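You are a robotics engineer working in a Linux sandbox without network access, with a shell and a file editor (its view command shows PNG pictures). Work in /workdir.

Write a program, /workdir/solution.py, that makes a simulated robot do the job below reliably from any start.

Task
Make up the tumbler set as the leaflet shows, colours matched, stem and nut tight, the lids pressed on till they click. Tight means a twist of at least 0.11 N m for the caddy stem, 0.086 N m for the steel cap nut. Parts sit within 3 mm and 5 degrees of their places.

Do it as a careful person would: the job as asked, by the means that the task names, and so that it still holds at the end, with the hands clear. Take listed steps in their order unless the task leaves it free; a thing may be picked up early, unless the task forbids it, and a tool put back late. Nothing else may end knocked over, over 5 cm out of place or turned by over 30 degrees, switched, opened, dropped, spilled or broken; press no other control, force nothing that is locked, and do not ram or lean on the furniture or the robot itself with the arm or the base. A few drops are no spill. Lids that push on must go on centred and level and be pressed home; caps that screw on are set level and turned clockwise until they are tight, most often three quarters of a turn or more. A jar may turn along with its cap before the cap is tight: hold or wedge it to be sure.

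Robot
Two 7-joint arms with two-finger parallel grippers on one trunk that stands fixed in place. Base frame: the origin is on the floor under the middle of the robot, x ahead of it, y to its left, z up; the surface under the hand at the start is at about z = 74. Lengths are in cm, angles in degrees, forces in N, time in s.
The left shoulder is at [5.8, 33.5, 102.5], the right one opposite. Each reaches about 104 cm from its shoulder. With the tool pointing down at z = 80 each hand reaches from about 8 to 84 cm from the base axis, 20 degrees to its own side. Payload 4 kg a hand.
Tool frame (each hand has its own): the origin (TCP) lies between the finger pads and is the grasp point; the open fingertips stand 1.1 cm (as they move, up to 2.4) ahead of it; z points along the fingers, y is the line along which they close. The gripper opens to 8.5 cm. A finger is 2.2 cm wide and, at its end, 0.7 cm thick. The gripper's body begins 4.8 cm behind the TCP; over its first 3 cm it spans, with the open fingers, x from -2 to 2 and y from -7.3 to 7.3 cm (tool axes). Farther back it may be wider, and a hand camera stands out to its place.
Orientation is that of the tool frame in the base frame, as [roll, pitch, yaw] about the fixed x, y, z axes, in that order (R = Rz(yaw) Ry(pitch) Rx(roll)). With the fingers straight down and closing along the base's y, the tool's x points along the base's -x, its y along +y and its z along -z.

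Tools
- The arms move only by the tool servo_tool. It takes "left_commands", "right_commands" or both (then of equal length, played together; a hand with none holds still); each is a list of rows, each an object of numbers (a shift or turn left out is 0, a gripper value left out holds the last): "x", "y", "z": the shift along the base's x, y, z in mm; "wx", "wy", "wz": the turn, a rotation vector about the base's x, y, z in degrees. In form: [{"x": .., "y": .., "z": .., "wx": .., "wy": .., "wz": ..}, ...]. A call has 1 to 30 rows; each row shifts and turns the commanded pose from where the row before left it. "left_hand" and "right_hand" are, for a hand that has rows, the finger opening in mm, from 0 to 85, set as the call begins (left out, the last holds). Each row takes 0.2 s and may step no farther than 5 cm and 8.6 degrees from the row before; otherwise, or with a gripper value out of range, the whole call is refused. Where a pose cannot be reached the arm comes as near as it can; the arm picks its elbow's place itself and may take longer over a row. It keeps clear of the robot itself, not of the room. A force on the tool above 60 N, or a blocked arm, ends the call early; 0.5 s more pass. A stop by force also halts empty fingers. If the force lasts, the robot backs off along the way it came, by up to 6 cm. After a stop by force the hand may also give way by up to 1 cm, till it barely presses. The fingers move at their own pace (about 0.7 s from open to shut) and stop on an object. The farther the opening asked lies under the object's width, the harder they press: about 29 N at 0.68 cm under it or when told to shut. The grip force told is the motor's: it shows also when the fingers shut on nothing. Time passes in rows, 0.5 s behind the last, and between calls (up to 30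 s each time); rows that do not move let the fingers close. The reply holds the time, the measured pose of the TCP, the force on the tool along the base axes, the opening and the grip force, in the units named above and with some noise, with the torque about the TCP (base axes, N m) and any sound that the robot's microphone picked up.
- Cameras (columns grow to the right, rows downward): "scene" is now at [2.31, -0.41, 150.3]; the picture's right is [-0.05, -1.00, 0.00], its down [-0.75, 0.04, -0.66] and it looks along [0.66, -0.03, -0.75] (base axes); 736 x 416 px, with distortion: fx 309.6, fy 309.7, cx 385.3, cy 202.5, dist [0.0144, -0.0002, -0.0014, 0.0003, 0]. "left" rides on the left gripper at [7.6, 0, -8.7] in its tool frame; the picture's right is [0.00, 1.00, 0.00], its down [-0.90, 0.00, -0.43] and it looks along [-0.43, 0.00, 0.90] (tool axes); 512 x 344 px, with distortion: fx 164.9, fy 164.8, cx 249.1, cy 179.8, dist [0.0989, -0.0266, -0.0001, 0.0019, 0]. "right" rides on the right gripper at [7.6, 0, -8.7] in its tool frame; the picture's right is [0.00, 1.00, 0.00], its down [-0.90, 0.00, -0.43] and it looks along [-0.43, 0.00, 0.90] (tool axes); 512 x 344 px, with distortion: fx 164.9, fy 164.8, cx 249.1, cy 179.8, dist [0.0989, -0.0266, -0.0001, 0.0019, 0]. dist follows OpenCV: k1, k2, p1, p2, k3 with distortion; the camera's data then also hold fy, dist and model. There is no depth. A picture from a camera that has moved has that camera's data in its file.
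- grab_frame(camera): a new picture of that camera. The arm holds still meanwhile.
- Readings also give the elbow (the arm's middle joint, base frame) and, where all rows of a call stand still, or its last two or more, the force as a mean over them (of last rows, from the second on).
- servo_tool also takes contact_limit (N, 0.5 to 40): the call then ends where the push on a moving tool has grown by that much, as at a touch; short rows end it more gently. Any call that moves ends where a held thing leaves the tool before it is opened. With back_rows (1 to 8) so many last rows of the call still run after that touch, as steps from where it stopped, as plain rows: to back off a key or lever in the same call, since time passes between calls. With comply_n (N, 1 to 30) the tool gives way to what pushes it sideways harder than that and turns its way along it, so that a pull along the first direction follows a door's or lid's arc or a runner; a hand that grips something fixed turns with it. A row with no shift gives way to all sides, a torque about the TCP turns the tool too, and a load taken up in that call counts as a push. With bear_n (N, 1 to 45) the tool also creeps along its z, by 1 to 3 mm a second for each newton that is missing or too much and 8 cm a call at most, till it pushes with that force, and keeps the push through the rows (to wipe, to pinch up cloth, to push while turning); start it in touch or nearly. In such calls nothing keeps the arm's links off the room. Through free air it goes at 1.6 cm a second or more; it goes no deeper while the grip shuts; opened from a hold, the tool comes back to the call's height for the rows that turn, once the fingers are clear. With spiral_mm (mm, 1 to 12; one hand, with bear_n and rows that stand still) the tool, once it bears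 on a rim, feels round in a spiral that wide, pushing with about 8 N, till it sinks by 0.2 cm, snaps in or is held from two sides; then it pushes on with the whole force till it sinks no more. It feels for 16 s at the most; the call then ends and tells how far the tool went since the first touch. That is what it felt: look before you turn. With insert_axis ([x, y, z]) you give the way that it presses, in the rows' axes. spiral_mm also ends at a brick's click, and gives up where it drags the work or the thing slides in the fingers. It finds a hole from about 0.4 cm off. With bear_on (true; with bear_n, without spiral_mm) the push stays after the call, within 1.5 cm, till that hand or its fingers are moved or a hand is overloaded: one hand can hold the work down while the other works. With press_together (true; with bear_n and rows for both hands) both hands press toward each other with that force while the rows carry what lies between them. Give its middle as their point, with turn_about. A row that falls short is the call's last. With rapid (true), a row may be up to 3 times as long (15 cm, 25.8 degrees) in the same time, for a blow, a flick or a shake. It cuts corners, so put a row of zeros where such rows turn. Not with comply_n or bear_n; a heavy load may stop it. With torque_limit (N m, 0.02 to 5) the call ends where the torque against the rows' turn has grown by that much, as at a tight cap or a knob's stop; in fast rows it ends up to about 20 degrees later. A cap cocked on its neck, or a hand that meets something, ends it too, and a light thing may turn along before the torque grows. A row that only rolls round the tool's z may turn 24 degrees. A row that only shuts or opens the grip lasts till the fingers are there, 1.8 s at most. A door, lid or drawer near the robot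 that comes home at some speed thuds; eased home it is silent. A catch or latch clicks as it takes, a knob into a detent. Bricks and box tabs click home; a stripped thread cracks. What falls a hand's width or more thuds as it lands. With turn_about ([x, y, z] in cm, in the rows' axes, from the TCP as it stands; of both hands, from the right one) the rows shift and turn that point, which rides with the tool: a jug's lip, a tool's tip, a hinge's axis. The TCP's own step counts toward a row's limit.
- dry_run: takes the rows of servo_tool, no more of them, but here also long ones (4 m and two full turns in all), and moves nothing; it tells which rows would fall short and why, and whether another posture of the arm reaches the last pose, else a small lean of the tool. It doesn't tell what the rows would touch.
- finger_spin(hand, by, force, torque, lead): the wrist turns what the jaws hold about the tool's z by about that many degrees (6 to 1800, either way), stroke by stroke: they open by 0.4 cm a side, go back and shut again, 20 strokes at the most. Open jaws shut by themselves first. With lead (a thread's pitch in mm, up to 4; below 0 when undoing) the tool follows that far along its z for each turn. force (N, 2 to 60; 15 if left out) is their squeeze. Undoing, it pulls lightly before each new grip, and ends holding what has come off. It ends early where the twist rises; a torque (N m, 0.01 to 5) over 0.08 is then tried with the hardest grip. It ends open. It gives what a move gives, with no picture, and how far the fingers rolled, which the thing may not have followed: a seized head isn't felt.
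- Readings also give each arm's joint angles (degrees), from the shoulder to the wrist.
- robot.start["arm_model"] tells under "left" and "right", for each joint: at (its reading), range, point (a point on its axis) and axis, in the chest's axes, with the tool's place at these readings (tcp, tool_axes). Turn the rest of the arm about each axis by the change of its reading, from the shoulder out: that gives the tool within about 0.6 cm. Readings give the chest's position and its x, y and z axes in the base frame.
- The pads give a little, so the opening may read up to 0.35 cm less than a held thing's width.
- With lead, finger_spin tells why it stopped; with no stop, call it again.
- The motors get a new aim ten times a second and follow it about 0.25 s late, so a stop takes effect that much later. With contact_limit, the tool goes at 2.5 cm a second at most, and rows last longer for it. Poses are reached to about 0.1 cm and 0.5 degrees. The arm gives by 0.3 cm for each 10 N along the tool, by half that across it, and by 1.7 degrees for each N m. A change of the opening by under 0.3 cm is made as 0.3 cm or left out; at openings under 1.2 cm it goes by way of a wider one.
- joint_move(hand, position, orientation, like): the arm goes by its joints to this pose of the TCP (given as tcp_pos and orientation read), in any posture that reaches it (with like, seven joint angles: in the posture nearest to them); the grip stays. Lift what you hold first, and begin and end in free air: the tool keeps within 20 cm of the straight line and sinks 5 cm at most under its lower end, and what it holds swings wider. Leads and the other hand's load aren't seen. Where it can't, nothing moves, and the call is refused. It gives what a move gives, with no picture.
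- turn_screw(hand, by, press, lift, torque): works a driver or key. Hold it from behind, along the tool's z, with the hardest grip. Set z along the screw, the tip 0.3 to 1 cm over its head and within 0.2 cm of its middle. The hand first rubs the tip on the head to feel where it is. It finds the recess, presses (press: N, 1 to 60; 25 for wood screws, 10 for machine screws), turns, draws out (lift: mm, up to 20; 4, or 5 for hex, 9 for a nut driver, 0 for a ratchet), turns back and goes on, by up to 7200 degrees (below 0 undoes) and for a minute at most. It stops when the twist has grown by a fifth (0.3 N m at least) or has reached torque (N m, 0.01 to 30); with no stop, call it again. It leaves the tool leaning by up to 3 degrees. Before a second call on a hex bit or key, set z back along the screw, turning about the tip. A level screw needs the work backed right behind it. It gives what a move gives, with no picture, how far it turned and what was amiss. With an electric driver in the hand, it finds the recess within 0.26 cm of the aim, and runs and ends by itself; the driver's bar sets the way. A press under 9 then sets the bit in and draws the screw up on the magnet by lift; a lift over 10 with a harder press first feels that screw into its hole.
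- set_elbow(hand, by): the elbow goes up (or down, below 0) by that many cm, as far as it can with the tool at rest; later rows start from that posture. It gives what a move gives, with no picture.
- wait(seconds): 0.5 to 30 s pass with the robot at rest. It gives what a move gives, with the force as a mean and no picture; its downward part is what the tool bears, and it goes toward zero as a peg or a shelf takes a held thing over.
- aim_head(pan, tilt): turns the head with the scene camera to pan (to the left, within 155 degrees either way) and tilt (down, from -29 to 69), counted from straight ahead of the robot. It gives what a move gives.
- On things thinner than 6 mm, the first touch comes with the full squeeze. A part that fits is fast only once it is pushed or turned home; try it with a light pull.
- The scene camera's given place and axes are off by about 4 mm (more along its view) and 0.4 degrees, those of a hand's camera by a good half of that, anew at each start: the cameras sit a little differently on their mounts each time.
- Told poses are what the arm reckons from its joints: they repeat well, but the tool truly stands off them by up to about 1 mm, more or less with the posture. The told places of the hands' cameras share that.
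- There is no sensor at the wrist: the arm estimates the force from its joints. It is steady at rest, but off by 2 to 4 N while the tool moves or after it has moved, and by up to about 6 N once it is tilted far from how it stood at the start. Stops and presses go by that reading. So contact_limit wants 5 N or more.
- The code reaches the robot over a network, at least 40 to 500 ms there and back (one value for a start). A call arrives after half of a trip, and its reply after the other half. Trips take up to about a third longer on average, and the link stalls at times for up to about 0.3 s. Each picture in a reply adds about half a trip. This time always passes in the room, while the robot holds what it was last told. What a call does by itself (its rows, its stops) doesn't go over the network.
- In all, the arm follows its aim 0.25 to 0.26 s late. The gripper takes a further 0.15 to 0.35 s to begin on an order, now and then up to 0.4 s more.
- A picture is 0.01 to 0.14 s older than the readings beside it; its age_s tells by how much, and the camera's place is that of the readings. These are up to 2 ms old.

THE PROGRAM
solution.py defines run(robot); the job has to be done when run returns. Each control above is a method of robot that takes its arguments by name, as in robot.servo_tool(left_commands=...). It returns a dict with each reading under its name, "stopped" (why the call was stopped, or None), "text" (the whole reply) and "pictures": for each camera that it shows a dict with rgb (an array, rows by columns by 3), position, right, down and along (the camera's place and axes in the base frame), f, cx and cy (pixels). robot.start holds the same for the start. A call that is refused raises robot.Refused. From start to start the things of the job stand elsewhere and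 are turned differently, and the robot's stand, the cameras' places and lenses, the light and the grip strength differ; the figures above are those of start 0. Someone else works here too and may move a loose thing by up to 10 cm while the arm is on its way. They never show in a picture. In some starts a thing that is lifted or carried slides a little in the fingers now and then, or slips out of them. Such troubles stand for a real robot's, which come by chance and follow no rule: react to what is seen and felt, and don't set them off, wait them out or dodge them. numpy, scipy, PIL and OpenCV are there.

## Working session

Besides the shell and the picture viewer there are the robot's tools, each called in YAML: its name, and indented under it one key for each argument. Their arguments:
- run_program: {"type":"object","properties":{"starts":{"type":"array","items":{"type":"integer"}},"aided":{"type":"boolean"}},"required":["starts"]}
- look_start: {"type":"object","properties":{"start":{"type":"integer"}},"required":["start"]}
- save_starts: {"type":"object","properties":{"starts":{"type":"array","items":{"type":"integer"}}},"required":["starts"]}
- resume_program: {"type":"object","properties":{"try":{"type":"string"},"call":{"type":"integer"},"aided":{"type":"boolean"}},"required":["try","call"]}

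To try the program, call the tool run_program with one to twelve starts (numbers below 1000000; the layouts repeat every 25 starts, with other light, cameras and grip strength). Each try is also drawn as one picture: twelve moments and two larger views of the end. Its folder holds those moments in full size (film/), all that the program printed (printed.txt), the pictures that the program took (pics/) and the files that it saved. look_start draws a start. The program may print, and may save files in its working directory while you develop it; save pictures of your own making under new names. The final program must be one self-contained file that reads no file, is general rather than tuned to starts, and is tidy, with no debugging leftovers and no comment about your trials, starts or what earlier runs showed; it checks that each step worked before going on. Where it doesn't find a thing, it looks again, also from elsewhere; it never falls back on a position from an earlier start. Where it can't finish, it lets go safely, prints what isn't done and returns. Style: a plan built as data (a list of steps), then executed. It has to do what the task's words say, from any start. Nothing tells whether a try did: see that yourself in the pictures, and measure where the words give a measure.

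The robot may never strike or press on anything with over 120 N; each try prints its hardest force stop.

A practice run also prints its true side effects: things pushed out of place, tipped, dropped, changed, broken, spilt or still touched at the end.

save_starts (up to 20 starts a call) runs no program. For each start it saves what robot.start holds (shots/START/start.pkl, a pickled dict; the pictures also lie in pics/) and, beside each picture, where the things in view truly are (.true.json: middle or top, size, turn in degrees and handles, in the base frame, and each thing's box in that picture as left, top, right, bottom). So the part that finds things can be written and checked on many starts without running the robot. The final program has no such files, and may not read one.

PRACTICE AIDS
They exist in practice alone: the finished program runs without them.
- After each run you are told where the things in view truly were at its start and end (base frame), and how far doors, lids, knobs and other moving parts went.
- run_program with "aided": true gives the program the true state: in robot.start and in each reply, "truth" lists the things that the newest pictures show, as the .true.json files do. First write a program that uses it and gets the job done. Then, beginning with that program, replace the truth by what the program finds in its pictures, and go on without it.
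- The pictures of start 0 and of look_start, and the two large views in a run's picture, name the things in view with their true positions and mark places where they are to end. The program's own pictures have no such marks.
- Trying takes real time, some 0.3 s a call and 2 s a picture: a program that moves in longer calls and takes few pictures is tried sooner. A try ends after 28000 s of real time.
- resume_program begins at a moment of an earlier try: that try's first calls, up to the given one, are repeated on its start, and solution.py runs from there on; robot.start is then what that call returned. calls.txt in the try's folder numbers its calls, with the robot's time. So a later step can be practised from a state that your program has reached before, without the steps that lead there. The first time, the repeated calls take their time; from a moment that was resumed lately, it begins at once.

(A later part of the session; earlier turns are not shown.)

run_program:
  starts: [76,77,78,79,80,81,82,83,84,85,86,87]

```text
start 76: the program ran to its end; ended at 1942 s after 1133 calls; force stops 0; side effects: none; picture: runs/067_start76/film.png
truly, at the start (base frame, cm): tumbler caddy middle [66.6, -0.9, 75.6], turned -91.0 degrees; teal silicone boot middle [52.3, 40.3, 75.9], turned -84.0 degrees; teal tumbler middle [68.4, 25.5, 79.3], turned -90.0 degrees; steel straw middle [76.0, -15.4, 81.7], turned -91.0 degrees; orange silicone boot middle [55.6, 29.7, 75.9], turned 47.0 degrees; orange tumbler middle [76.1, 25.5, 79.3], turned -90.0 degrees; steel straw middle [75.8, -20.6, 81.7], turned -91.0 degrees; green silicone boot middle [60.9, 22.5, 75.9], turned -90.0 degrees; green tumbler middle [74.3, 34.8, 79.3], turned -170.0 degrees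; steel straw middle [75.7, -25.8, 81.7], turned -91.0 degrees; purple silicone boot middle [54.5, 17.7, 75.9], turned 5.0 degrees; purple tumbler middle [60.1, 40.4, 79.3], turned 49.0 degrees; steel straw middle [75.6, -31.0, 81.7], turned -91.0 degrees; round caddy grip middle [53.6, -31.6, 75.5], turned 102.0 degrees; teal tumbler lid middle [62.6, -46.0, 74.8], turned 1.0 degrees; orange tumbler lid middle [70.7, -14.7, 75.4], turned -101.0 degrees
truly, at the end (base frame, cm): tumbler caddy middle [58.0, -0.9, 75.6], turned -91.0 degrees; teal silicone boot middle [53.7, 3.6, 76.5], turned -121.0 degrees; teal tumbler middle [53.7, 3.6, 80.3], turned -124.0 degrees; steel straw middle [62.6, 3.5, 83.2], turned -142.0 degrees; orange silicone boot middle [53.6, -5.2, 76.5], turned 58.0 degrees; orange tumbler middle [53.6, -5.2, 80.3], turned -106.0 degrees; steel straw middle [62.5, -5.5, 83.2], turned -60.0 degrees; green silicone boot middle [62.4, -5.4, 76.5], turned -79.0 degrees; green tumbler middle [62.5, -5.4, 80.3], turned 168.0 degrees; steel straw middle [53.6, -5.3, 83.2], turned 159.0 degrees; purple silicone boot middle [62.5, 3.5, 76.5], turned -6.0 degrees; purple tumbler middle [62.5, 3.5, 80.3], turned 19.0 degrees; steel straw middle [53.8, 3.6, 83.2], turned -44.0 degrees; round caddy grip middle [58.0, -1.0, 92.0], turned 108.0 degrees; teal tumbler lid middle [53.7, 3.6, 85.3], turned 41.0 degrees; orange tumbler lid middle [53.6, -5.2, 85.3], turned -107.0 degrees
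put the near right lid in: the orange lid slipped out of the fingers
put the near right straw in: the straw slipped out of the fingers
The tumbler set is made up.

start 77: the program ran to its end; ended at 1575 s after 894 calls; force stops 0; side effects: none; picture: runs/067_start77/film.png
truly, at the start (base frame, cm): tumbler caddy middle [67.6, -5.0, 75.6], turned -90.0 degrees; teal silicone boot middle [60.9, 28.5, 75.9], turned -90.0 degrees; teal tumbler middle [68.4, 20.5, 79.3], turned -90.0 degrees; steel straw middle [73.5, -21.4, 81.7], turned -92.0 degrees; orange silicone boot middle [53.4, 28.5, 75.9], turned -90.0 degrees; orange tumbler middle [76.1, 20.5, 79.3], turned -90.0 degrees; steel straw middle [73.3, -26.6, 81.7], turned -92.0 degrees; green silicone boot middle [60.9, 17.5, 75.9], turned -90.0 degrees; green tumbler middle [52.8, 20.1, 79.3], turned 9.0 degrees; steel straw middle [73.1, -31.7, 81.7], turned -92.0 degrees; purple silicone boot middle [52.8, 12.6, 75.9], turned 91.0 degrees; purple tumbler middle [76.0, 34.6, 79.3], turned -159.0 degrees; steel straw middle [72.9, -36.9, 81.7], turned -92.0 degrees; round caddy grip middle [61.1, -36.0, 75.5], turned -128.0 degrees; teal tumbler lid middle [53.6, -34.1, 75.4], turned -13.0 degrees; orange tumbler lid middle [66.2, -21.6, 75.4], turned -107.0 degrees
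truly, at the end (base frame, cm): tumbler caddy middle [58.1, -4.8, 75.6], turned -90.0 degrees; teal silicone boot middle [53.7, -0.3, 76.5], turned -122.0 degrees; teal tumbler middle [53.7, -0.3, 80.3], turned -127.0 degrees; steel straw middle [62.5, -0.4, 83.2], turned -112.0 degrees; orange silicone boot middle [53.6, -9.2, 76.5], turned 116.0 degrees; orange tumbler middle [53.6, -9.2, 80.3], turned -106.0 degrees; steel straw middle [62.5, -9.2, 83.2], turned -42.0 degrees; green silicone boot middle [62.5, -9.3, 76.5], turned 88.0 degrees; green tumbler middle [62.5, -9.2, 80.3], turned 11.0 degrees; steel straw middle [53.5, -9.2, 83.2], turned -41.0 degrees; purple silicone boot middle [62.6, -0.4, 76.5], turned -177.0 degrees; purple tumbler middle [62.6, -0.4, 80.3], turned 152.0 degrees; steel straw middle [53.7, -0.3, 83.2], turned -42.0 degrees; round caddy grip middle [58.1, -4.8, 92.0], turned -106.0 degrees; teal tumbler lid middle [53.7, -0.3, 85.3], turned 2.0 degrees; orange tumbler lid middle [53.6, -9.2, 85.3], turned -97.0 degrees
The tumbler set is made up.

start 78: the program ran to its end; ended at 1750 s after 942 calls; force stops 0; side effects: none; picture: runs/067_start78/film.png
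truly, at the start (base frame, cm): tumbler caddy middle [67.1, -0.7, 75.6], turned -87.0 degrees; teal silicone boot middle [69.9, 32.3, 75.9], turned -175.0 degrees; teal tumbler middle [68.4, 25.5, 79.3], turned -90.0 degrees; steel straw middle [76.0, -17.1, 81.7], turned -94.0 degrees; orange silicone boot middle [53.4, 33.5, 75.9], turned -90.0 degrees; orange tumbler middle [76.1, 25.5, 79.3], turned -90.0 degrees; steel straw middle [75.6, -22.2, 81.7], turned -94.0 degrees; green silicone boot middle [60.9, 22.5, 75.9], turned -90.0 degrees; green tumbler middle [58.6, 40.8, 79.3], turned 34.0 degrees; steel straw middle [75.3, -27.4, 81.7], turned -94.0 degrees; purple silicone boot middle [54.4, 26.0, 75.9], turned -98.0 degrees; purple tumbler middle [76.9, 35.3, 79.3], turned -47.0 degrees; steel straw middle [74.9, -32.6, 81.7], turned -94.0 degrees; round caddy grip middle [70.6, -20.5, 75.5], turned 131.0 degrees; teal tumbler lid middle [69.2, -31.0, 75.4], turned -155.0 degrees; orange tumbler lid middle [61.7, -15.0, 75.4], turned -22.0 degrees
truly, at the end (base frame, cm): tumbler caddy middle [57.9, -0.5, 75.6], turned -89.0 degrees; teal silicone boot middle [53.3, 3.8, 76.5], turned 54.0 degrees; teal tumbler middle [53.3, 3.8, 80.3], turned -60.0 degrees; steel straw middle [62.3, 3.9, 83.2], turned 178.0 degrees; orange silicone boot middle [53.6, -5.1, 76.5], turned -113.0 degrees; orange tumbler middle [53.7, -5.1, 80.3], turned -136.0 degrees; steel straw middle [62.5, -4.7, 83.2], turned -56.0 degrees; green silicone boot middle [62.5, -4.8, 76.5], turned -67.0 degrees; green tumbler middle [62.5, -4.7, 80.3], turned 25.0 degrees; steel straw middle [53.6, -5.1, 83.2], turned -48.0 degrees; purple silicone boot middle [62.2, 3.9, 76.5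], turned -8.0 degrees; purple tumbler middle [62.3, 3.9, 80.3], turned -115.0 degrees; steel straw middle [53.3, 3.8, 83.2], turned -41.0 degrees; round caddy grip middle [57.8, -0.5, 92.0], turned 134.0 degrees; teal tumbler lid middle [53.3, 3.8, 85.3], turned -122.0 degrees; orange tumbler lid middle [53.7, -5.1, 85.3], turned -15.0 degrees
The tumbler set is made up.

start 79: the program ran to its end; ended at 1721 s after 880 calls; force stops 0; side effects: none; picture: runs/067_start79/film.png
truly, at the start (base frame, cm): tumbler caddy middle [67.6, 0.0, 75.6], turned -90.0 degrees; teal silicone boot middle [66.7, 38.4, 75.9], turned 71.0 degrees; teal tumbler middle [68.4, 25.5, 79.3], turned -90.0 degrees; steel straw middle [74.1, -17.6, 81.7], turned -94.0 degrees; orange silicone boot middle [53.4, 33.5, 75.9], turned -90.0 degrees; orange tumbler middle [76.1, 25.5, 79.3], turned -90.0 degrees; steel straw middle [73.7, -22.8, 81.7], turned -94.0 degrees; green silicone boot middle [60.9, 22.5, 75.9], turned -90.0 degrees; green tumbler middle [55.1, 40.6, 79.3], turned 6.0 degrees; steel straw middle [73.4, -28.0, 81.7], turned -94.0 degrees; purple silicone boot middle [53.5, 24.8, 75.9], turned 165.0 degrees; purple tumbler middle [74.9, 34.6, 79.3], turned 20.0 degrees; steel straw middle [73.0, -33.1, 81.7], turned -94.0 degrees; round caddy grip middle [57.5, -38.8, 75.5], turned 134.0 degrees; teal tumbler lid middle [65.7, -30.0, 75.4], turned 153.0 degrees; orange tumbler lid middle [61.0, -18.1, 75.4], turned -94.0 degrees
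truly, at the end (base frame, cm): tumbler caddy middle [57.9, 0.1, 75.6], turned -90.0 degrees; teal silicone boot middle [53.5, 4.5, 76.5], turned -15.0 degrees; teal tumbler middle [53.4, 4.6, 80.3], turned -129.0 degrees; steel straw middle [62.4, 4.4, 83.2], turned 176.0 degrees; orange silicone boot middle [53.5, -4.2, 76.5], turned -107.0 degrees; orange tumbler middle [53.5, -4.2, 80.3], turned -100.0 degrees; steel straw middle [62.3, -4.3, 83.2], turned -60.0 degrees; green silicone boot middle [62.4, -4.3, 76.5], turned -69.0 degrees; green tumbler middle [62.4, -4.3, 80.3], turned -13.0 degrees; steel straw middle [53.4, -4.2, 83.2], turned -36.0 degrees; purple silicone boot middle [62.4, 4.4, 76.5], turned -118.0 degrees; purple tumbler middle [62.4, 4.4, 80.3], turned -26.0 degrees; steel straw middle [53.4, 4.6, 83.2], turned -46.0 degrees; round caddy grip middle [57.9, 0.1, 92.0], turned 151.0 degrees; teal tumbler lid middle [53.4, 4.6, 85.3], turned 179.0 degrees; orange tumbler lid middle [53.5, -4.2, 85.3], turned -30.0 degrees
The tumbler set is made up.

start 80: the program ran to its end; ended at 1829 s after 900 calls; force stops 0; side effects: none; picture: runs/067_start80/film.png
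truly, at the start (base frame, cm): tumbler caddy middle [66.3, -1.7, 75.6], turned -94.0 degrees; teal silicone boot middle [60.9, 33.5, 75.9], turned -90.0 degrees; teal tumbler middle [68.4, 25.5, 79.3], turned -90.0 degrees; steel straw middle [75.1, -18.0, 81.7], turned -90.0 degrees; orange silicone boot middle [54.9, 40.3, 75.9], turned -77.0 degrees; orange tumbler middle [76.1, 25.5, 79.3], turned -90.0 degrees; steel straw middle [75.1, -23.2, 81.7], turned -90.0 degrees; green silicone boot middle [60.9, 22.5, 75.9], turned -90.0 degrees; green tumbler middle [69.0, 38.5, 79.3], turned -167.0 degrees; steel straw middle [75.1, -28.4, 81.7], turned -90.0 degrees; purple silicone boot middle [52.7, 17.8, 75.9], turned 106.0 degrees; purple tumbler middle [76.1, 36.5, 79.3], turned -90.0 degrees; steel straw middle [75.1, -33.6, 81.7], turned -90.0 degrees; round caddy grip middle [66.1, -46.1, 74.9], turned 120.0 degrees; teal tumbler lid middle [69.1, -20.8, 75.4], turned -58.0 degrees; orange tumbler lid middle [62.1, -19.5, 75.4], turned -90.0 degrees
truly, at the end (base frame, cm): tumbler caddy middle [59.3, 0.3, 75.6], turned -97.0 degrees; teal silicone boot middle [55.5, 5.2, 76.5], turned -126.0 degrees; teal tumbler middle [55.5, 5.3, 80.3], turned -122.0 degrees; steel straw middle [64.2, 4.2, 83.2], turned -18.0 degrees; orange silicone boot middle [54.4, -3.6, 76.5], turned -96.0 degrees; orange tumbler middle [54.4, -3.5, 80.3], turned -100.0 degrees; steel straw middle [63.1, -4.5, 83.2], turned -54.0 degrees; green tumbler middle [63.1, -4.5, 80.3], turned 159.0 degrees; steel straw middle [54.3, -3.5, 83.2], turned -40.0 degrees; purple silicone boot middle [64.2, 4.2, 76.5], turned 119.0 degrees; purple tumbler middle [64.2, 4.2, 80.3], turned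 -169.0 degrees; steel straw middle [55.4, 5.3, 83.2], turned -50.0 degrees; round caddy grip middle [59.3, 0.3, 92.0], turned 158.0 degrees; teal tumbler lid middle [55.5, 5.3, 85.3], turned -36.0 degrees; orange tumbler lid middle [54.4, -3.5, 85.3], turned -21.0 degrees; green tumbler lid middle [63.1, -4.5, 85.3], turned -103.0 degrees
find the kit and draw the caddy near: the caddy's rings are not where they were seen
put the far left straw in: the straw is not in its seat
The tumbler set is made up.

start 81: the program ran to its end; ended at 1833 s after 893 calls; force stops 0; side effects: none; picture: runs/067_start81/film.png
truly, at the start (base frame, cm): tumbler caddy middle [66.1, -2.2, 75.6], turned -96.0 degrees; teal silicone boot middle [54.8, 39.7, 75.9], turned 55.0 degrees; teal tumbler middle [68.4, 25.5, 79.3], turned -90.0 degrees; steel straw middle [75.0, -19.5, 81.7], turned -89.0 degrees; orange silicone boot middle [53.4, 33.5, 75.9], turned -90.0 degrees; orange tumbler middle [74.8, 25.7, 79.3], turned -7.0 degrees; steel straw middle [75.1, -24.7, 81.7], turned -89.0 degrees; green silicone boot middle [60.9, 22.5, 75.9], turned -90.0 degrees; green tumbler middle [68.4, 36.5, 79.3], turned -90.0 degrees; steel straw middle [75.2, -29.9, 81.7], turned -89.0 degrees; purple silicone boot middle [53.4, 22.5, 75.9], turned -90.0 degrees; purple tumbler middle [76.1, 36.5, 79.3], turned -90.0 degrees; steel straw middle [75.3, -35.1, 81.7], turned -89.0 degrees; round caddy grip middle [62.8, -39.2, 75.5], turned -89.0 degrees; teal tumbler lid middle [69.3, -26.1, 75.4], turned -71.0 degrees; orange tumbler lid middle [68.5, -18.5, 75.4], turned 88.0 degrees
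truly, at the end (base frame, cm): tumbler caddy middle [58.0, -2.2, 75.6], turned -97.0 degrees; teal silicone boot middle [54.1, 2.7, 76.5], turned 6.0 degrees; teal tumbler middle [54.1, 2.8, 80.3], turned -120.0 degrees; steel straw middle [62.7, 1.7, 83.2], turned -22.0 degrees; orange silicone boot middle [53.0, -6.0, 76.5], turned 76.0 degrees; orange tumbler middle [53.0, -6.0, 80.3], turned -33.0 degrees; steel straw middle [61.9, -7.0, 83.2], turned -55.0 degrees; green silicone boot middle [61.9, -7.0, 76.5], turned -78.0 degrees; green tumbler middle [61.9, -7.0, 80.3], turned 156.0 degrees; steel straw middle [53.0, -6.0, 83.2], turned -36.0 degrees; purple silicone boot middle [62.8, 1.7, 76.5], turned -64.0 degrees; purple tumbler middle [62.8, 1.7, 80.3], turned 116.0 degrees; steel straw middle [54.0, 2.7, 83.2], turned -49.0 degrees; round caddy grip middle [58.0, -2.3, 92.0], turned -49.0 degrees; teal tumbler lid middle [54.1, 2.7, 85.3], turned -62.0 degrees; orange tumbler lid middle [53.0, -6.0, 85.3], turned 117.0 degrees
The tumbler set is made up.

start 82: the program ran to its end; ended at 1890 s after 901 calls; force stops 0; side effects: none; picture: runs/067_start82/film.png
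truly, at the start (base frame, cm): tumbler caddy middle [65.2, -11.9, 75.6], turned -92.0 degrees; teal silicone boot middle [60.6, 27.2, 75.9], turned -98.0 degrees; teal tumbler middle [68.4, 15.5, 79.3], turned -90.0 degrees; steel straw middle [76.4, -26.8, 81.7], turned -91.0 degrees; orange silicone boot middle [53.1, 27.1, 75.9], turned 90.0 degrees; orange tumbler middle [76.1, 15.5, 79.3], turned -90.0 degrees; steel straw middle [76.3, -32.0, 81.7], turned -91.0 degrees; green silicone boot middle [60.9, 12.5, 75.9], turned -90.0 degrees; green tumbler middle [58.6, 19.7, 79.3], turned -88.0 degrees; steel straw middle [76.2, -37.2, 81.7], turned -91.0 degrees; purple silicone boot middle [53.4, 12.5, 75.9], turned -90.0 degrees; purple tumbler middle [76.0, 25.1, 79.3], turned 134.0 degrees; steel straw middle [76.1, -42.4, 81.7], turned -91.0 degrees; round caddy grip middle [67.1, -55.7, 74.9], turned 163.0 degrees; teal tumbler lid middle [66.2, -39.8, 75.4], turned -48.0 degrees; orange tumbler lid middle [65.5, -28.2, 75.4], turned 40.0 degrees
truly, at the end (base frame, cm): tumbler caddy middle [57.9, -11.8, 75.6], turned -92.0 degrees; teal silicone boot middle [53.8, -7.2, 76.5], turned 48.0 degrees; teal tumbler middle [53.8, -7.2, 80.3], turned -115.0 degrees; steel straw middle [62.5, -7.5, 83.2], turned -18.0 degrees; orange silicone boot middle [53.4, -16.0, 76.5], turned 109.0 degrees; orange tumbler middle [53.4, -16.0, 80.3], turned -114.0 degrees; steel straw middle [62.4, -16.5, 83.2], turned -51.0 degrees; green silicone boot middle [62.2, -16.4, 76.5], turned -78.0 degrees; green tumbler middle [62.3, -16.5, 80.3], turned -55.0 degrees; steel straw middle [53.3, -16.0, 83.2], turned -43.0 degrees; purple silicone boot middle [62.5,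 -7.6, 76.5], turned -160.0 degrees; purple tumbler middle [62.6, -7.5, 80.3], turned 107.0 degrees; steel straw middle [53.8, -7.1, 83.2], turned -41.0 degrees; round caddy grip middle [57.9, -11.9, 92.0], turned 113.0 degrees; teal tumbler lid middle [53.8, -7.2, 85.3], turned -9.0 degrees; orange tumbler lid middle [53.4, -16.0, 85.3], turned 158.0 degrees
The tumbler set is made up.

start 83: the program ran to its end; ended at 1528 s after 871 calls; force stops 0; side effects: none; picture: runs/067_start83/film.png
truly, at the start (base frame, cm): tumbler caddy middle [64.1, -6.8, 75.6], turned -103.0 degrees; teal silicone boot middle [60.8, 33.7, 75.9], turned -54.0 degrees; teal tumbler middle [68.4, 20.5, 79.3], turned -90.0 degrees; steel straw middle [75.1, -23.0, 81.7], turned -90.0 degrees; orange silicone boot middle [55.8, 24.5, 75.9], turned -157.0 degrees; orange tumbler middle [82.2, 20.6, 78.7], turned 140.0 degrees; steel straw middle [75.1, -28.2, 81.7], turned -90.0 degrees; green silicone boot middle [60.9, 17.5, 75.9], turned -90.0 degrees; green tumbler middle [68.8, 33.3, 79.3], turned -94.0 degrees; steel straw middle [75.1, -33.4, 81.7], turned -90.0 degrees; purple silicone boot middle [53.4, 17.5, 75.9], turned -90.0 degrees; purple tumbler middle [76.1, 31.5, 79.3], turned -90.0 degrees; steel straw middle [75.1, -38.6, 81.7], turned -90.0 degrees; round caddy grip middle [61.1, -33.4, 75.5], turned 12.0 degrees; teal tumbler lid middle [68.2, -33.5, 75.4], turned -17.0 degrees; orange tumbler lid middle [71.0, -24.7, 75.4], turned 89.0 degrees
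truly, at the end (base frame, cm): tumbler caddy middle [58.1, -6.8, 75.6], turned -103.0 degrees; teal silicone boot middle [54.7, -1.5, 76.5], turned -104.0 degrees; teal tumbler middle [54.7, -1.5, 80.3], turned -124.0 degrees; steel straw middle [63.4, -3.4, 83.2], turned -20.0 degrees; orange silicone boot middle [52.8, -10.2, 76.5], turned -148.0 degrees; orange tumbler middle [52.8, -10.2, 80.3], turned 135.0 degrees; steel straw middle [61.5, -12.3, 83.2], turned -65.0 degrees; green silicone boot middle [61.5, -12.2, 76.5], turned -89.0 degrees; green tumbler middle [61.5, -12.2, 80.3], turned 42.0 degrees; steel straw middle [52.7, -10.2, 83.2], turned -41.0 degrees; purple silicone boot middle [63.4, -3.4, 76.5], turned -59.0 degrees; purple tumbler middle [63.4, -3.4, 80.3], turned -143.0 degrees; steel straw middle [54.8, -1.5, 83.2], turned -52.0 degrees; round caddy grip middle [58.1, -6.8, 92.0], turned -61.0 degrees; teal tumbler lid middle [54.7, -1.5, 85.3], turned -37.0 degrees; orange tumbler lid middle [52.8, -10.2, 85.3], turned 116.0 degrees
The tumbler set is made up.

start 84: the program ran to its end; ended at 1651 s after 969 calls; force stops 0; side effects: none; picture: runs/067_start84/film.png
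truly, at the start (base frame, cm): tumbler caddy middle [67.0, -1.5, 75.6], turned -88.0 degrees; teal silicone boot middle [60.4, 29.7, 75.9], turned -115.0 degrees; teal tumbler middle [70.4, 25.6, 79.3], turned 83.0 degrees; steel straw middle [74.1, -17.7, 81.7], turned -90.0 degrees; orange silicone boot middle [53.8, 39.6, 75.9], turned -144.0 degrees; orange tumbler middle [76.1, 25.5, 79.3], turned -90.0 degrees; steel straw middle [74.1, -22.9, 81.7], turned -90.0 degrees; green silicone boot middle [60.9, 22.5, 75.9], turned -90.0 degrees; green tumbler middle [66.0, 39.0, 79.3], turned 51.0 degrees; steel straw middle [74.1, -28.1, 81.7], turned -90.0 degrees; purple silicone boot middle [53.6, 18.9, 75.9], turned 41.0 degrees; purple tumbler middle [76.1, 36.5, 79.3], turned -90.0 degrees; steel straw middle [74.0, -33.3, 81.7], turned -90.0 degrees; round caddy grip middle [70.4, -46.0, 74.9], turned 16.0 degrees; teal tumbler lid middle [53.5, -44.9, 75.0], turned 145.0 degrees; orange tumbler lid middle [66.2, -17.8, 75.4], turned 92.0 degrees
truly, at the end (base frame, cm): tumbler caddy middle [58.1, -1.6, 75.6], turned -90.0 degrees; teal silicone boot middle [53.7, 2.8, 76.5], turned -148.0 degrees; teal tumbler middle [53.7, 2.9, 80.3], turned 43.0 degrees; steel straw middle [62.6, 2.9, 83.2], turned -110.0 degrees; orange silicone boot middle [53.7, -6.0, 76.5], turned 139.0 degrees; orange tumbler middle [53.7, -6.0, 80.3], turned -90.0 degrees; steel straw middle [62.5, -6.0, 83.2], turned -58.0 degrees; green silicone boot middle [62.6, -6.0, 76.5], turned -78.0 degrees; green tumbler middle [62.6, -6.0, 80.3], turned 12.0 degrees; steel straw middle [53.6, -6.0, 83.2], turned -44.0 degrees; purple silicone boot middle [62.6, 2.9, 76.5], turned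 54.0 degrees; purple tumbler middle [62.6, 2.9, 80.3], turned -155.0 degrees; steel straw middle [53.7, 2.9, 83.2], turned -39.0 degrees; round caddy grip middle [58.2, -1.6, 92.0], turned 61.0 degrees; teal tumbler lid middle [53.7, 2.9, 85.3], turned 145.0 degrees; orange tumbler lid middle [53.7, -6.0, 85.3], turned 113.0 degrees
put the near left lid in: the teal lid slipped out of the fingers
put the near left lid in: the teal lid slipped out of the fingers
The tumbler set is made up.

start 85: the program ran to its end; ended at 186 s after 92 calls; force stops 0; side effects: none; picture: runs/067_start85/film.png
truly, at the start (base frame, cm): tumbler caddy middle [66.1, -1.1, 75.6], turned -93.0 degrees; teal silicone boot middle [61.3, 40.4, 75.9], turned -36.0 degrees; teal tumbler middle [68.4, 25.5, 79.3], turned -90.0 degrees; steel straw middle [75.1, -18.0, 81.7], turned -90.0 degrees; orange silicone boot middle [52.1, 33.6, 75.9], turned -19.0 degrees; orange tumbler middle [83.5, 25.7, 78.7], turned -106.0 degrees; steel straw middle [75.1, -23.2, 81.7], turned -90.0 degrees; green silicone boot middle [60.9, 22.5, 75.9], turned -90.0 degrees; green tumbler middle [59.7, 31.9, 79.3], turned -167.0 degrees; steel straw middle [75.1, -28.4, 81.7], turned -90.0 degrees; purple silicone boot middle [53.4, 22.5, 75.9], turned -90.0 degrees; purple tumbler middle [69.5, 40.0, 79.3], turned -56.0 degrees; steel straw middle [75.1, -33.6, 81.7], turned -90.0 degrees; round caddy grip middle [58.3, -26.2, 75.5], turned -177.0 degrees; teal tumbler lid middle [68.8, -19.9, 75.4], turned -34.0 degrees; orange tumbler lid middle [61.2, -19.5, 75.4], turned 114.0 degrees
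truly, at the end (base frame, cm): tumbler caddy middle [66.1, -1.1, 75.6], turned -93.0 degrees; teal silicone boot middle [61.3, 40.4, 75.9], turned -36.0 degrees; teal tumbler middle [68.4, 25.5, 79.3], turned -90.0 degrees; steel straw middle [75.1, -18.0, 81.7], turned -90.0 degrees; orange silicone boot middle [52.1, 33.6, 75.9], turned -19.0 degrees; orange tumbler middle [83.5, 25.7, 78.7], turned -106.0 degrees; steel straw middle [75.1, -23.2, 81.7], turned -90.0 degrees; green silicone boot middle [60.9, 22.5, 75.9], turned -90.0 degrees; green tumbler middle [59.7, 31.9, 79.3], turned -167.0 degrees; steel straw middle [75.1, -28.4, 81.7], turned -90.0 degrees; purple silicone boot middle [53.4, 22.5, 75.9], turned -90.0 degrees; purple tumbler middle [69.5, 40.0, 79.3], turned -56.0 degrees; steel straw middle [75.1, -33.6, 81.7], turned -90.0 degrees; round caddy grip middle [58.3, -26.2, 75.5], turned -177.0 degrees; teal tumbler lid middle [68.8, -19.9, 75.4], turned -34.0 degrees; orange tumbler lid middle [61.2, -19.5, 75.4], turned 114.0 degrees
find the kit and draw the caddy near: the caddy's rings are not where they were seen
find the kit and draw the caddy near: the caddy's rings are not where they were seen
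find the kit and draw the caddy near: the caddy's rings are not where they were seen
find the kit and draw the caddy near: the caddy's rings are not where they were seen
find the kit and draw the caddy near: the caddy's rings are not where they were seen
find the kit and draw the caddy near: the caddy's rings are not where they were seen
Not done: find the kit and draw the caddy near; set the stem on its stud; screw the stem tight; slide the grip on; set the cap nut on; screw the cap nut tight; put the far left boot in; put the far right boot in; put the near right boot in; put the near left boot in; put the far left tumbler in; put the far right tumbler in; put the near right tumbler in; put the near left tumbler in; put the far left lid in; press the far left lid till it clicks; put the far right lid in; press the far right lid till it clicks; put the near right lid in; press the near right lid till it clicks; put the near left lid in; press the near left lid till it clicks; put the far left straw in; put the far right straw in; put the near right straw in; put the near left straw in

start 86: the program ran to its end; ended at 1478 s after 890 calls; force stops 0; side effects: none; picture: runs/067_start86/film.png
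truly, at the start (base frame, cm): tumbler caddy middle [67.6, 0.0, 75.6], turned -90.0 degrees; teal silicone boot middle [62.6, 30.9, 75.9], turned -78.0 degrees; teal tumbler middle [69.5, 25.2, 79.3], turned -103.0 degrees; steel straw middle [74.0, -16.8, 81.7], turned -93.0 degrees; orange silicone boot middle [53.2, 37.7, 75.9], turned 56.0 degrees; orange tumbler middle [76.1, 25.5, 79.3], turned -90.0 degrees; steel straw middle [73.7, -22.0, 81.7], turned -93.0 degrees; green silicone boot middle [60.9, 22.5, 75.9], turned -90.0 degrees; green tumbler middle [64.6, 40.0, 79.3], turned 110.0 degrees; steel straw middle [73.5, -27.2, 81.7], turned -93.0 degrees; purple silicone boot middle [53.0, 23.1, 75.9], turned -13.0 degrees; purple tumbler middle [76.1, 32.3, 79.3], turned -78.0 degrees; steel straw middle [73.2, -32.4, 81.7], turned -93.0 degrees; round caddy grip middle [66.8, -32.2, 75.5], turned -175.0 degrees; teal tumbler lid middle [56.4, -30.8, 75.4], turned 170.0 degrees; orange tumbler lid middle [64.6, -16.6, 75.4], turned 87.0 degrees
truly, at the end (base frame, cm): tumbler caddy middle [58.1, 0.1, 75.6], turned -90.0 degrees; teal silicone boot middle [53.6, 4.5, 76.5], turned -112.0 degrees; teal tumbler middle [53.5, 4.5, 80.3], turned -133.0 degrees; steel straw middle [62.5, 4.6, 83.2], turned -140.0 degrees; orange silicone boot middle [53.7, -4.3, 76.5], turned 78.0 degrees; orange tumbler middle [53.7, -4.3, 80.3], turned -109.0 degrees; steel straw middle [62.5, -4.4, 83.2], turned -59.0 degrees; green silicone boot middle [62.5, -4.4, 76.5], turned -67.0 degrees; green tumbler middle [62.5, -4.4, 80.3], turned 83.0 degrees; steel straw middle [53.7, -4.3, 83.2], turned -47.0 degrees; purple silicone boot middle [62.5, 4.6, 76.5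], turned 5.0 degrees; purple tumbler middle [62.5, 4.6, 80.3], turned -137.0 degrees; steel straw middle [53.5, 4.5, 83.2], turned -48.0 degrees; round caddy grip middle [58.0, 0.1, 92.0], turned -156.0 degrees; teal tumbler lid middle [53.5, 4.5, 85.3], turned -177.0 degrees; orange tumbler lid middle [53.7, -4.3, 85.3], turned 74.0 degrees
The tumbler set is made up.

start 87: the program ran to its end; ended at 1767 s after 925 calls; force stops 0; side effects: none; picture: runs/067_start87/film.png
truly, at the start (base frame, cm): tumbler caddy middle [65.8, -0.7, 75.6], turned -87.0 degrees; teal silicone boot middle [60.9, 33.5, 75.9], turned -90.0 degrees; teal tumbler middle [68.4, 25.5, 79.3], turned -90.0 degrees; steel straw middle [75.1, -18.0, 81.7], turned -90.0 degrees; orange silicone boot middle [53.4, 33.5, 75.9], turned -90.0 degrees; orange tumbler middle [76.1, 25.5, 79.3], turned -90.0 degrees; steel straw middle [75.1, -23.2, 81.7], turned -90.0 degrees; green silicone boot middle [60.9, 22.5, 75.9], turned -90.0 degrees; green tumbler middle [68.5, 35.0, 79.3], turned -179.0 degrees; steel straw middle [75.1, -28.4, 81.7], turned -90.0 degrees; purple silicone boot middle [53.4, 22.5, 75.9], turned -90.0 degrees; purple tumbler middle [76.1, 36.5, 79.3], turned -90.0 degrees; steel straw middle [75.1, -33.6, 81.7], turned -90.0 degrees; round caddy grip middle [69.3, -46.0, 74.9], turned -90.0 degrees; teal tumbler lid middle [57.0, -28.7, 75.4], turned -105.0 degrees; orange tumbler lid middle [63.3, -17.8, 75.4], turned -75.0 degrees
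truly, at the end (base frame, cm): tumbler caddy middle [57.9, -0.7, 75.6], turned -87.0 degrees; teal silicone boot middle [53.3, 3.5, 76.5], turned -129.0 degrees; teal tumbler middle [53.3, 3.6, 80.3], turned -120.0 degrees; steel straw middle [62.2, 4.0, 83.2], turned 173.0 degrees; orange silicone boot middle [53.7, -5.3, 76.5], turned -103.0 degrees; orange tumbler middle [53.8, -5.3, 80.3], turned -100.0 degrees; steel straw middle [62.6, -4.8, 83.2], turned -47.0 degrees; green silicone boot middle [62.5, -4.8, 76.5], turned -80.0 degrees; green tumbler middle [62.6, -4.8, 80.3], turned 141.0 degrees; steel straw middle [53.7, -5.3, 83.2], turned -47.0 degrees; purple silicone boot middle [62.1, 3.9, 76.5], turned -79.0 degrees; purple tumbler middle [62.1, 3.9, 80.3], turned 97.0 degrees; steel straw middle [53.2, 3.6, 83.2], turned -33.0 degrees; round caddy grip middle [57.9, -0.8, 92.0], turned -73.0 degrees; teal tumbler lid middle [53.3, 3.6, 85.3], turned -88.0 degrees; orange tumbler lid middle [53.8, -5.3, 85.3], turned -81.0 degrees
The tumbler set is made up.
```

```bash
cd /workdir; cat runs/067_start85/printed.txt | head -20; ls runs/067_start85/pics | head -80; head -100 runs/067_start85/calls.txt | cut -c1-170; grep -n "rings are not" -B60 -A12 src/50_bench.py | sed -n 1,200p
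```

```text
find the kit and draw the caddy near: the caddy's rings are not where they were seen
find the kit and draw the caddy near: the caddy's rings are not where they were seen
find the kit and draw the caddy near: the caddy's rings are not where they were seen
find the kit and draw the caddy near: the caddy's rings are not where they were seen
find the kit and draw the caddy near: the caddy's rings are not where they were seen
find the kit and draw the caddy near: the caddy's rings are not where they were seen
Not done: find the kit and draw the caddy near; set the stem on its stud; screw the stem tight; slide the grip on; set the cap nut on; screw the cap nut tight; put the far left boot in; put the far right boot in; put the near right boot in; put the near left boot in; put the far left tumbler in; put the far right tumbler in; put the near right tumbler in; put the near left tumbler in; put the far left lid in; press the far left lid till it clicks; put the far right lid in; press the far right lid till it clicks; put the near right lid in; press the near right lid till it clicks; put the near left lid in; press the near left lid till it clicks; put the far left straw in; put the far right straw in; put the near right straw in; put the near left straw in
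000_left.json
000_left.png
000_right.json
000_right.png
000_scene.json
000_scene.png
006_scene.json
006_scene.png
010_right.json
010_right.png
014_right.json
014_right.png
017_right.json
017_right.png
021_right.json
021_right.png
024_scene.json
024_scene.png
028_right.json
028_right.png
032_right.json
032_right.png
035_right.json
035_right.png
039_right.json
039_right.png
042_scene.json
042_scene.png
046_right.json
046_right.png
050_right.json
050_right.png
053_right.json
053_right.png
057_right.json
057_right.png
061_scene.json
061_scene.png
065_right.json
065_right.png
069_right.json
069_right.png
072_right.json
072_right.png
076_right.json
076_right.png
079_scene.json
079_scene.png
083_right.json
083_right.png
086_right.json
086_right.png
090_right.json
090_right.png
093_right.json
093_right.png
096_scene.json
096_scene.png
101_right.json
101_right.png
105_right.json
105_right.png
109_right.json
109_right.png
112_right.json
112_right.png
1 2.1 s set_elbow
2 4.8 s servo_tool
3 7.1 s set_elbow
4 10.6 s servo_tool
5 11.0 s grab_frame
6 17.0 s servo_tool
7 18.6 s servo_tool
8 18.9 s grab_frame
9 21.1 s servo_tool
10 22.8 s servo_tool
11 23.1 s grab_frame
12 26.1 s servo_tool
13 27.7 s servo_tool
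14 28.1 s grab_frame
15 30.8 s servo_tool
16 32.4 s servo_tool
17 32.7 s grab_frame
18 38.9 s servo_tool
19 39.2 s grab_frame
20 45.2 s servo_tool
21 46.8 s servo_tool
22 47.2 s grab_frame
23 49.3 s servo_tool
24 50.9 s servo_tool
25 51.2 s grab_frame
26 54.1 s servo_tool
27 55.8 s servo_tool
28 56.1 s grab_frame
29 58.8 s servo_tool
30 60.5 s servo_tool
31 60.8 s grab_frame
32 66.7 s servo_tool
33 67.0 s grab_frame
34 73.1 s servo_tool
35 74.7 s servo_tool
36 75.1 s grab_frame
37 77.2 s servo_tool
38 79.0 s servo_tool
39 79.3 s grab_frame
40 82.2 s servo_tool
41 83.8 s servo_tool
42 84.1 s grab_frame
43 86.8 s servo_tool
44 88.4 s servo_tool
45 88.8 s grab_frame
46 94.8 s servo_tool
47 96.2 s set_elbow
48 96.6 s grab_frame
49 102.5 s servo_tool
50 104.2 s servo_tool
51 104.5 s grab_frame
52 106.7 s servo_tool
53 108.3 s servo_tool
54 108.7 s grab_frame
55 111.6 s servo_tool
56 113.2 s servo_tool
57 113.5 s grab_frame
58 116.3 s servo_tool
59 117.9 s servo_tool
60 118.2 s grab_frame
61 124.3 s servo_tool
62 124.6 s grab_frame
63 130.6 s servo_tool
64 132.2 s servo_tool
65 132.5 s grab_frame
66 134.7 s servo_tool
67 136.3 s servo_tool
68 136.6 s grab_frame
69 139.5 s servo_tool
70 141.2 s servo_tool
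71 141.5 s grab_frame
72 144.2 s servo_tool
73 145.8 s servo_tool
74 146.1 s grab_frame
75 152.4 s servo_tool
76 152.8 s grab_frame
77 158.8 s servo_tool
78 160.3 s set_elbow
79 162.0 s servo_tool
80 162.3 s grab_frame
81 164.5 s servo_tool
82 166.2 s set_elbow
83 167.8 s servo_tool
84 168.2 s grab_frame
85 171.1 s servo_tool
86 172.7 s servo_tool
87 173.0 s grab_frame
88 175.7 s servo_tool
89 177.4 s servo_tool
90 177.7 s grab_frame
91 184.1 s servo_tool
92 185.8 s set_elbow
```

View /workdir/runs/067_start85/film.png

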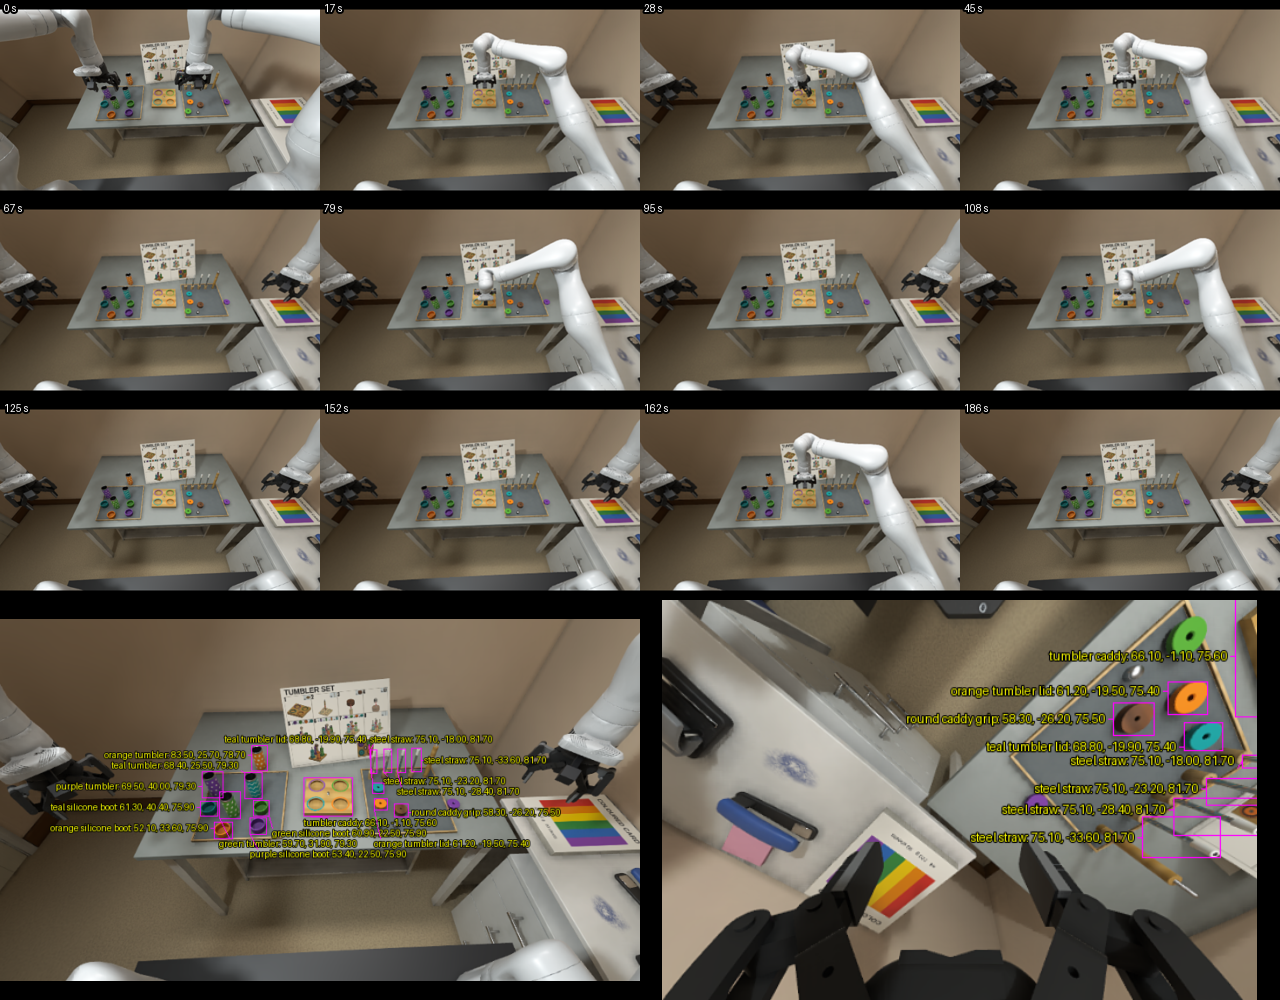

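```bash
cd /workdir; grep -n "rings are not" src/*.py; python dev/pm.py 067_start85 10 14 17 21; grep -n "^class \|^def \|^    def " src/20_vision.py src/40_room.py src/50_bench.py
```

```text
src/60_job.py:248:            raise Trouble("the caddy's rings are not where they were seen")
src/20_vision.py:5:def cast_of(pixels):
src/20_vision.py:11:class View:
src/20_vision.py:14:    def __init__(self, picture, mount=None, hand=None, balance=None):
src/20_vision.py:37:    def eye(self):
src/20_vision.py:40:    def project(self, points):
src/20_vision.py:54:    def sample(image, pixels, method=cv2.INTER_LINEAR):
src/20_vision.py:61:    def read(self, image, points):
src/20_vision.py:64:    def tint(self, colour):
src/20_vision.py:72:    def contrasts(self):
src/20_vision.py:78:    def highlights(self):
src/20_vision.py:82:    def steel(self):
src/20_vision.py:88:    def shows(self, points, others=(), margin=0.15):
src/20_vision.py:106:    def unexplained(self, others, margin=0.3):
src/20_vision.py:120:    def depths(self, things):
src/20_vision.py:130:    def on_table(self):
src/20_vision.py:137:    def without(self, others):
src/20_vision.py:143:    def edges(self, thing, pose, others):
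src/20_vision.py:152:    def edge_strength(self, pixels, normals):
src/20_vision.py:158:    def trace(self, pixels, normals, reach):
src/20_vision.py:178:class Freedom:
src/20_vision.py:184:    def apply(self, pose, change):
src/20_vision.py:194:class Fit:
src/20_vision.py:201:    def good(self):
src/20_vision.py:205:def best_match(views, thing, pose, changes, freedom=STANDING, others=()):
src/20_vision.py:218:def solve(misfit, weights, values, spread, rounds=4):
src/20_vision.py:229:class Tracing:
src/20_vision.py:232:    def __init__(self, views, poses, thing, others, reach):
src/20_vision.py:241:    def misfit(self, pose):
src/20_vision.py:245:    def fit(self, pose):
src/20_vision.py:250:def measure(views, thing, start, freedom=STANDING, others=(), search=0.0):
src/20_vision.py:263:def measure_mount(views, caddy):
src/20_vision.py:265:    def pose_for(values):
src/20_vision.py:270:    def pose_in(view):
src/20_vision.py:293:def from_above(view, layer, height):
src/20_vision.py:298:def find_square(chart, inside, outside, height, yaws):
src/20_vision.py:314:def find_caddy(view):
src/20_vision.py:328:def ring_colours(view, caddy):
src/20_vision.py:338:def find_tray(view, caddy, outward):
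src/20_vision.py:349:def floor_at(places, trays):
src/20_vision.py:357:def probes(kind):
src/20_vision.py:379:def glint(view, feet, free):
src/20_vision.py:390:def likeness(view, part, feet, free):
src/20_vision.py:398:    def means(points):
src/20_vision.py:414:def spot(view, part, trays, others, around=None, within=1.2):
src/20_vision.py:435:def spot_all(view, parts, trays, others):
src/20_vision.py:452:def colour_chart(view, part, others):
src/20_vision.py:463:def frames_along(axes):
src/20_vision.py:469:def coloured_faces(part):
src/20_vision.py:484:def poses_by_colour(views, part, others, around):
src/20_vision.py:497:    def depth(axes):
src/20_vision.py:500:    def cover(middles, axes):
src/20_vision.py:522:def poses_by_edges(views, part, place):
src/20_vision.py:532:def measure_near(views, part, pose, shift, swing, others):
src/20_vision.py:541:def measure_anyhow(views, part, poses, others):
src/20_vision.py:553:def resting_fits(views, part, fit, room):
src/20_vision.py:569:def at_rest(views, part, fit, room):
src/20_vision.py:576:def hole_shows(views, pose, shifts, others):
src/20_vision.py:588:def shines(views, middles, others):
src/20_vision.py:595:def measure_nut(views, nut, places, others):
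src/20_vision.py:600:    def merit(fit):
src/20_vision.py:626:class StrawChart:
src/20_vision.py:629:    def __init__(self, view, things):
src/20_vision.py:647:    def shows(self, points, margin):
src/20_vision.py:650:    def spots(self, tips):
src/20_vision.py:658:    def evidence(self, tips, axes):
src/20_vision.py:679:def pooled(opinions):
src/20_vision.py:685:def likely_tips(charts, place, others):
src/20_vision.py:698:def measure_straw(views, straw, place, guess, room):
src/20_vision.py:703:    def evidence(tips, axes):
src/20_vision.py:727:def between_pads(part, tool, spread):
src/20_vision.py:734:def measure_foot(view, straw, lid):
src/20_vision.py:739:    def cover(pose):
src/20_vision.py:759:def end_facing(view, part):
src/20_vision.py:766:def top_is_open(views, part, others):
src/20_vision.py:779:def colour_share(view, part, others):
src/40_room.py:13:class Room:
src/40_room.py:16:    def __init__(self, things, trays, caddy):
src/40_room.py:21:    def floor(self, places, margin=0.3):
src/40_room.py:30:    def bedded(self, shape, middle, azimuth):
src/40_room.py:43:    def hand_gap(self, stance, width):
src/40_room.py:52:    def part_gap(self, part):
src/40_room.py:61:    def admits(self, part, views):
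src/40_room.py:69:    def bears(self, part, feet, axes):
src/40_room.py:82:    def gap(self, hand, stance):
src/40_room.py:87:    def in_sight(self, points, eye):
src/40_room.py:92:    def route(self, hand, start, goal):
src/40_room.py:133:def waypoints(start, goal, count, spread):
src/40_room.py:145:def middle_first(items):
src/40_room.py:150:def cheapest_way(costs, passable):
src/50_bench.py:7:class Bench:
src/50_bench.py:10:    def __init__(self):
src/50_bench.py:16:    def of_kind(self, kind):
src/50_bench.py:19:    def part(self, kind, colour=None):
src/50_bench.py:22:    def things(self, *but):
src/50_bench.py:25:    def loose(self, *but):
src/50_bench.py:29:    def lost(self):
src/50_bench.py:32:    def coloured(self):
src/50_bench.py:38:    def room(self, *but):
src/50_bench.py:41:    def fill_stands(self):
src/50_bench.py:47:    def place_holders(self, view):
src/50_bench.py:63:    def search(self, view):
src/50_bench.py:68:    def glinting(self, view):
src/50_bench.py:73:    def patches(self, view, part):
src/50_bench.py:86:    def likely_places(self, view, part):
src/50_bench.py:99:    def nut_places(self, near):
src/50_bench.py:112:    def measure_fallen(self, views, part, place, guess):
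src/50_bench.py:124:    def spot_near(self, view, part, within):
src/50_bench.py:129:    def sighted(self, view, part, within=1.2, needed=0.55):
src/50_bench.py:138:    def identify(self, view, part):
src/50_bench.py:153:    def note_moves(self, view, *but):
src/50_bench.py:163:    def caddy_sighted(self, view):
src/50_bench.py:179:    def knocked_out(self, view, part):
```

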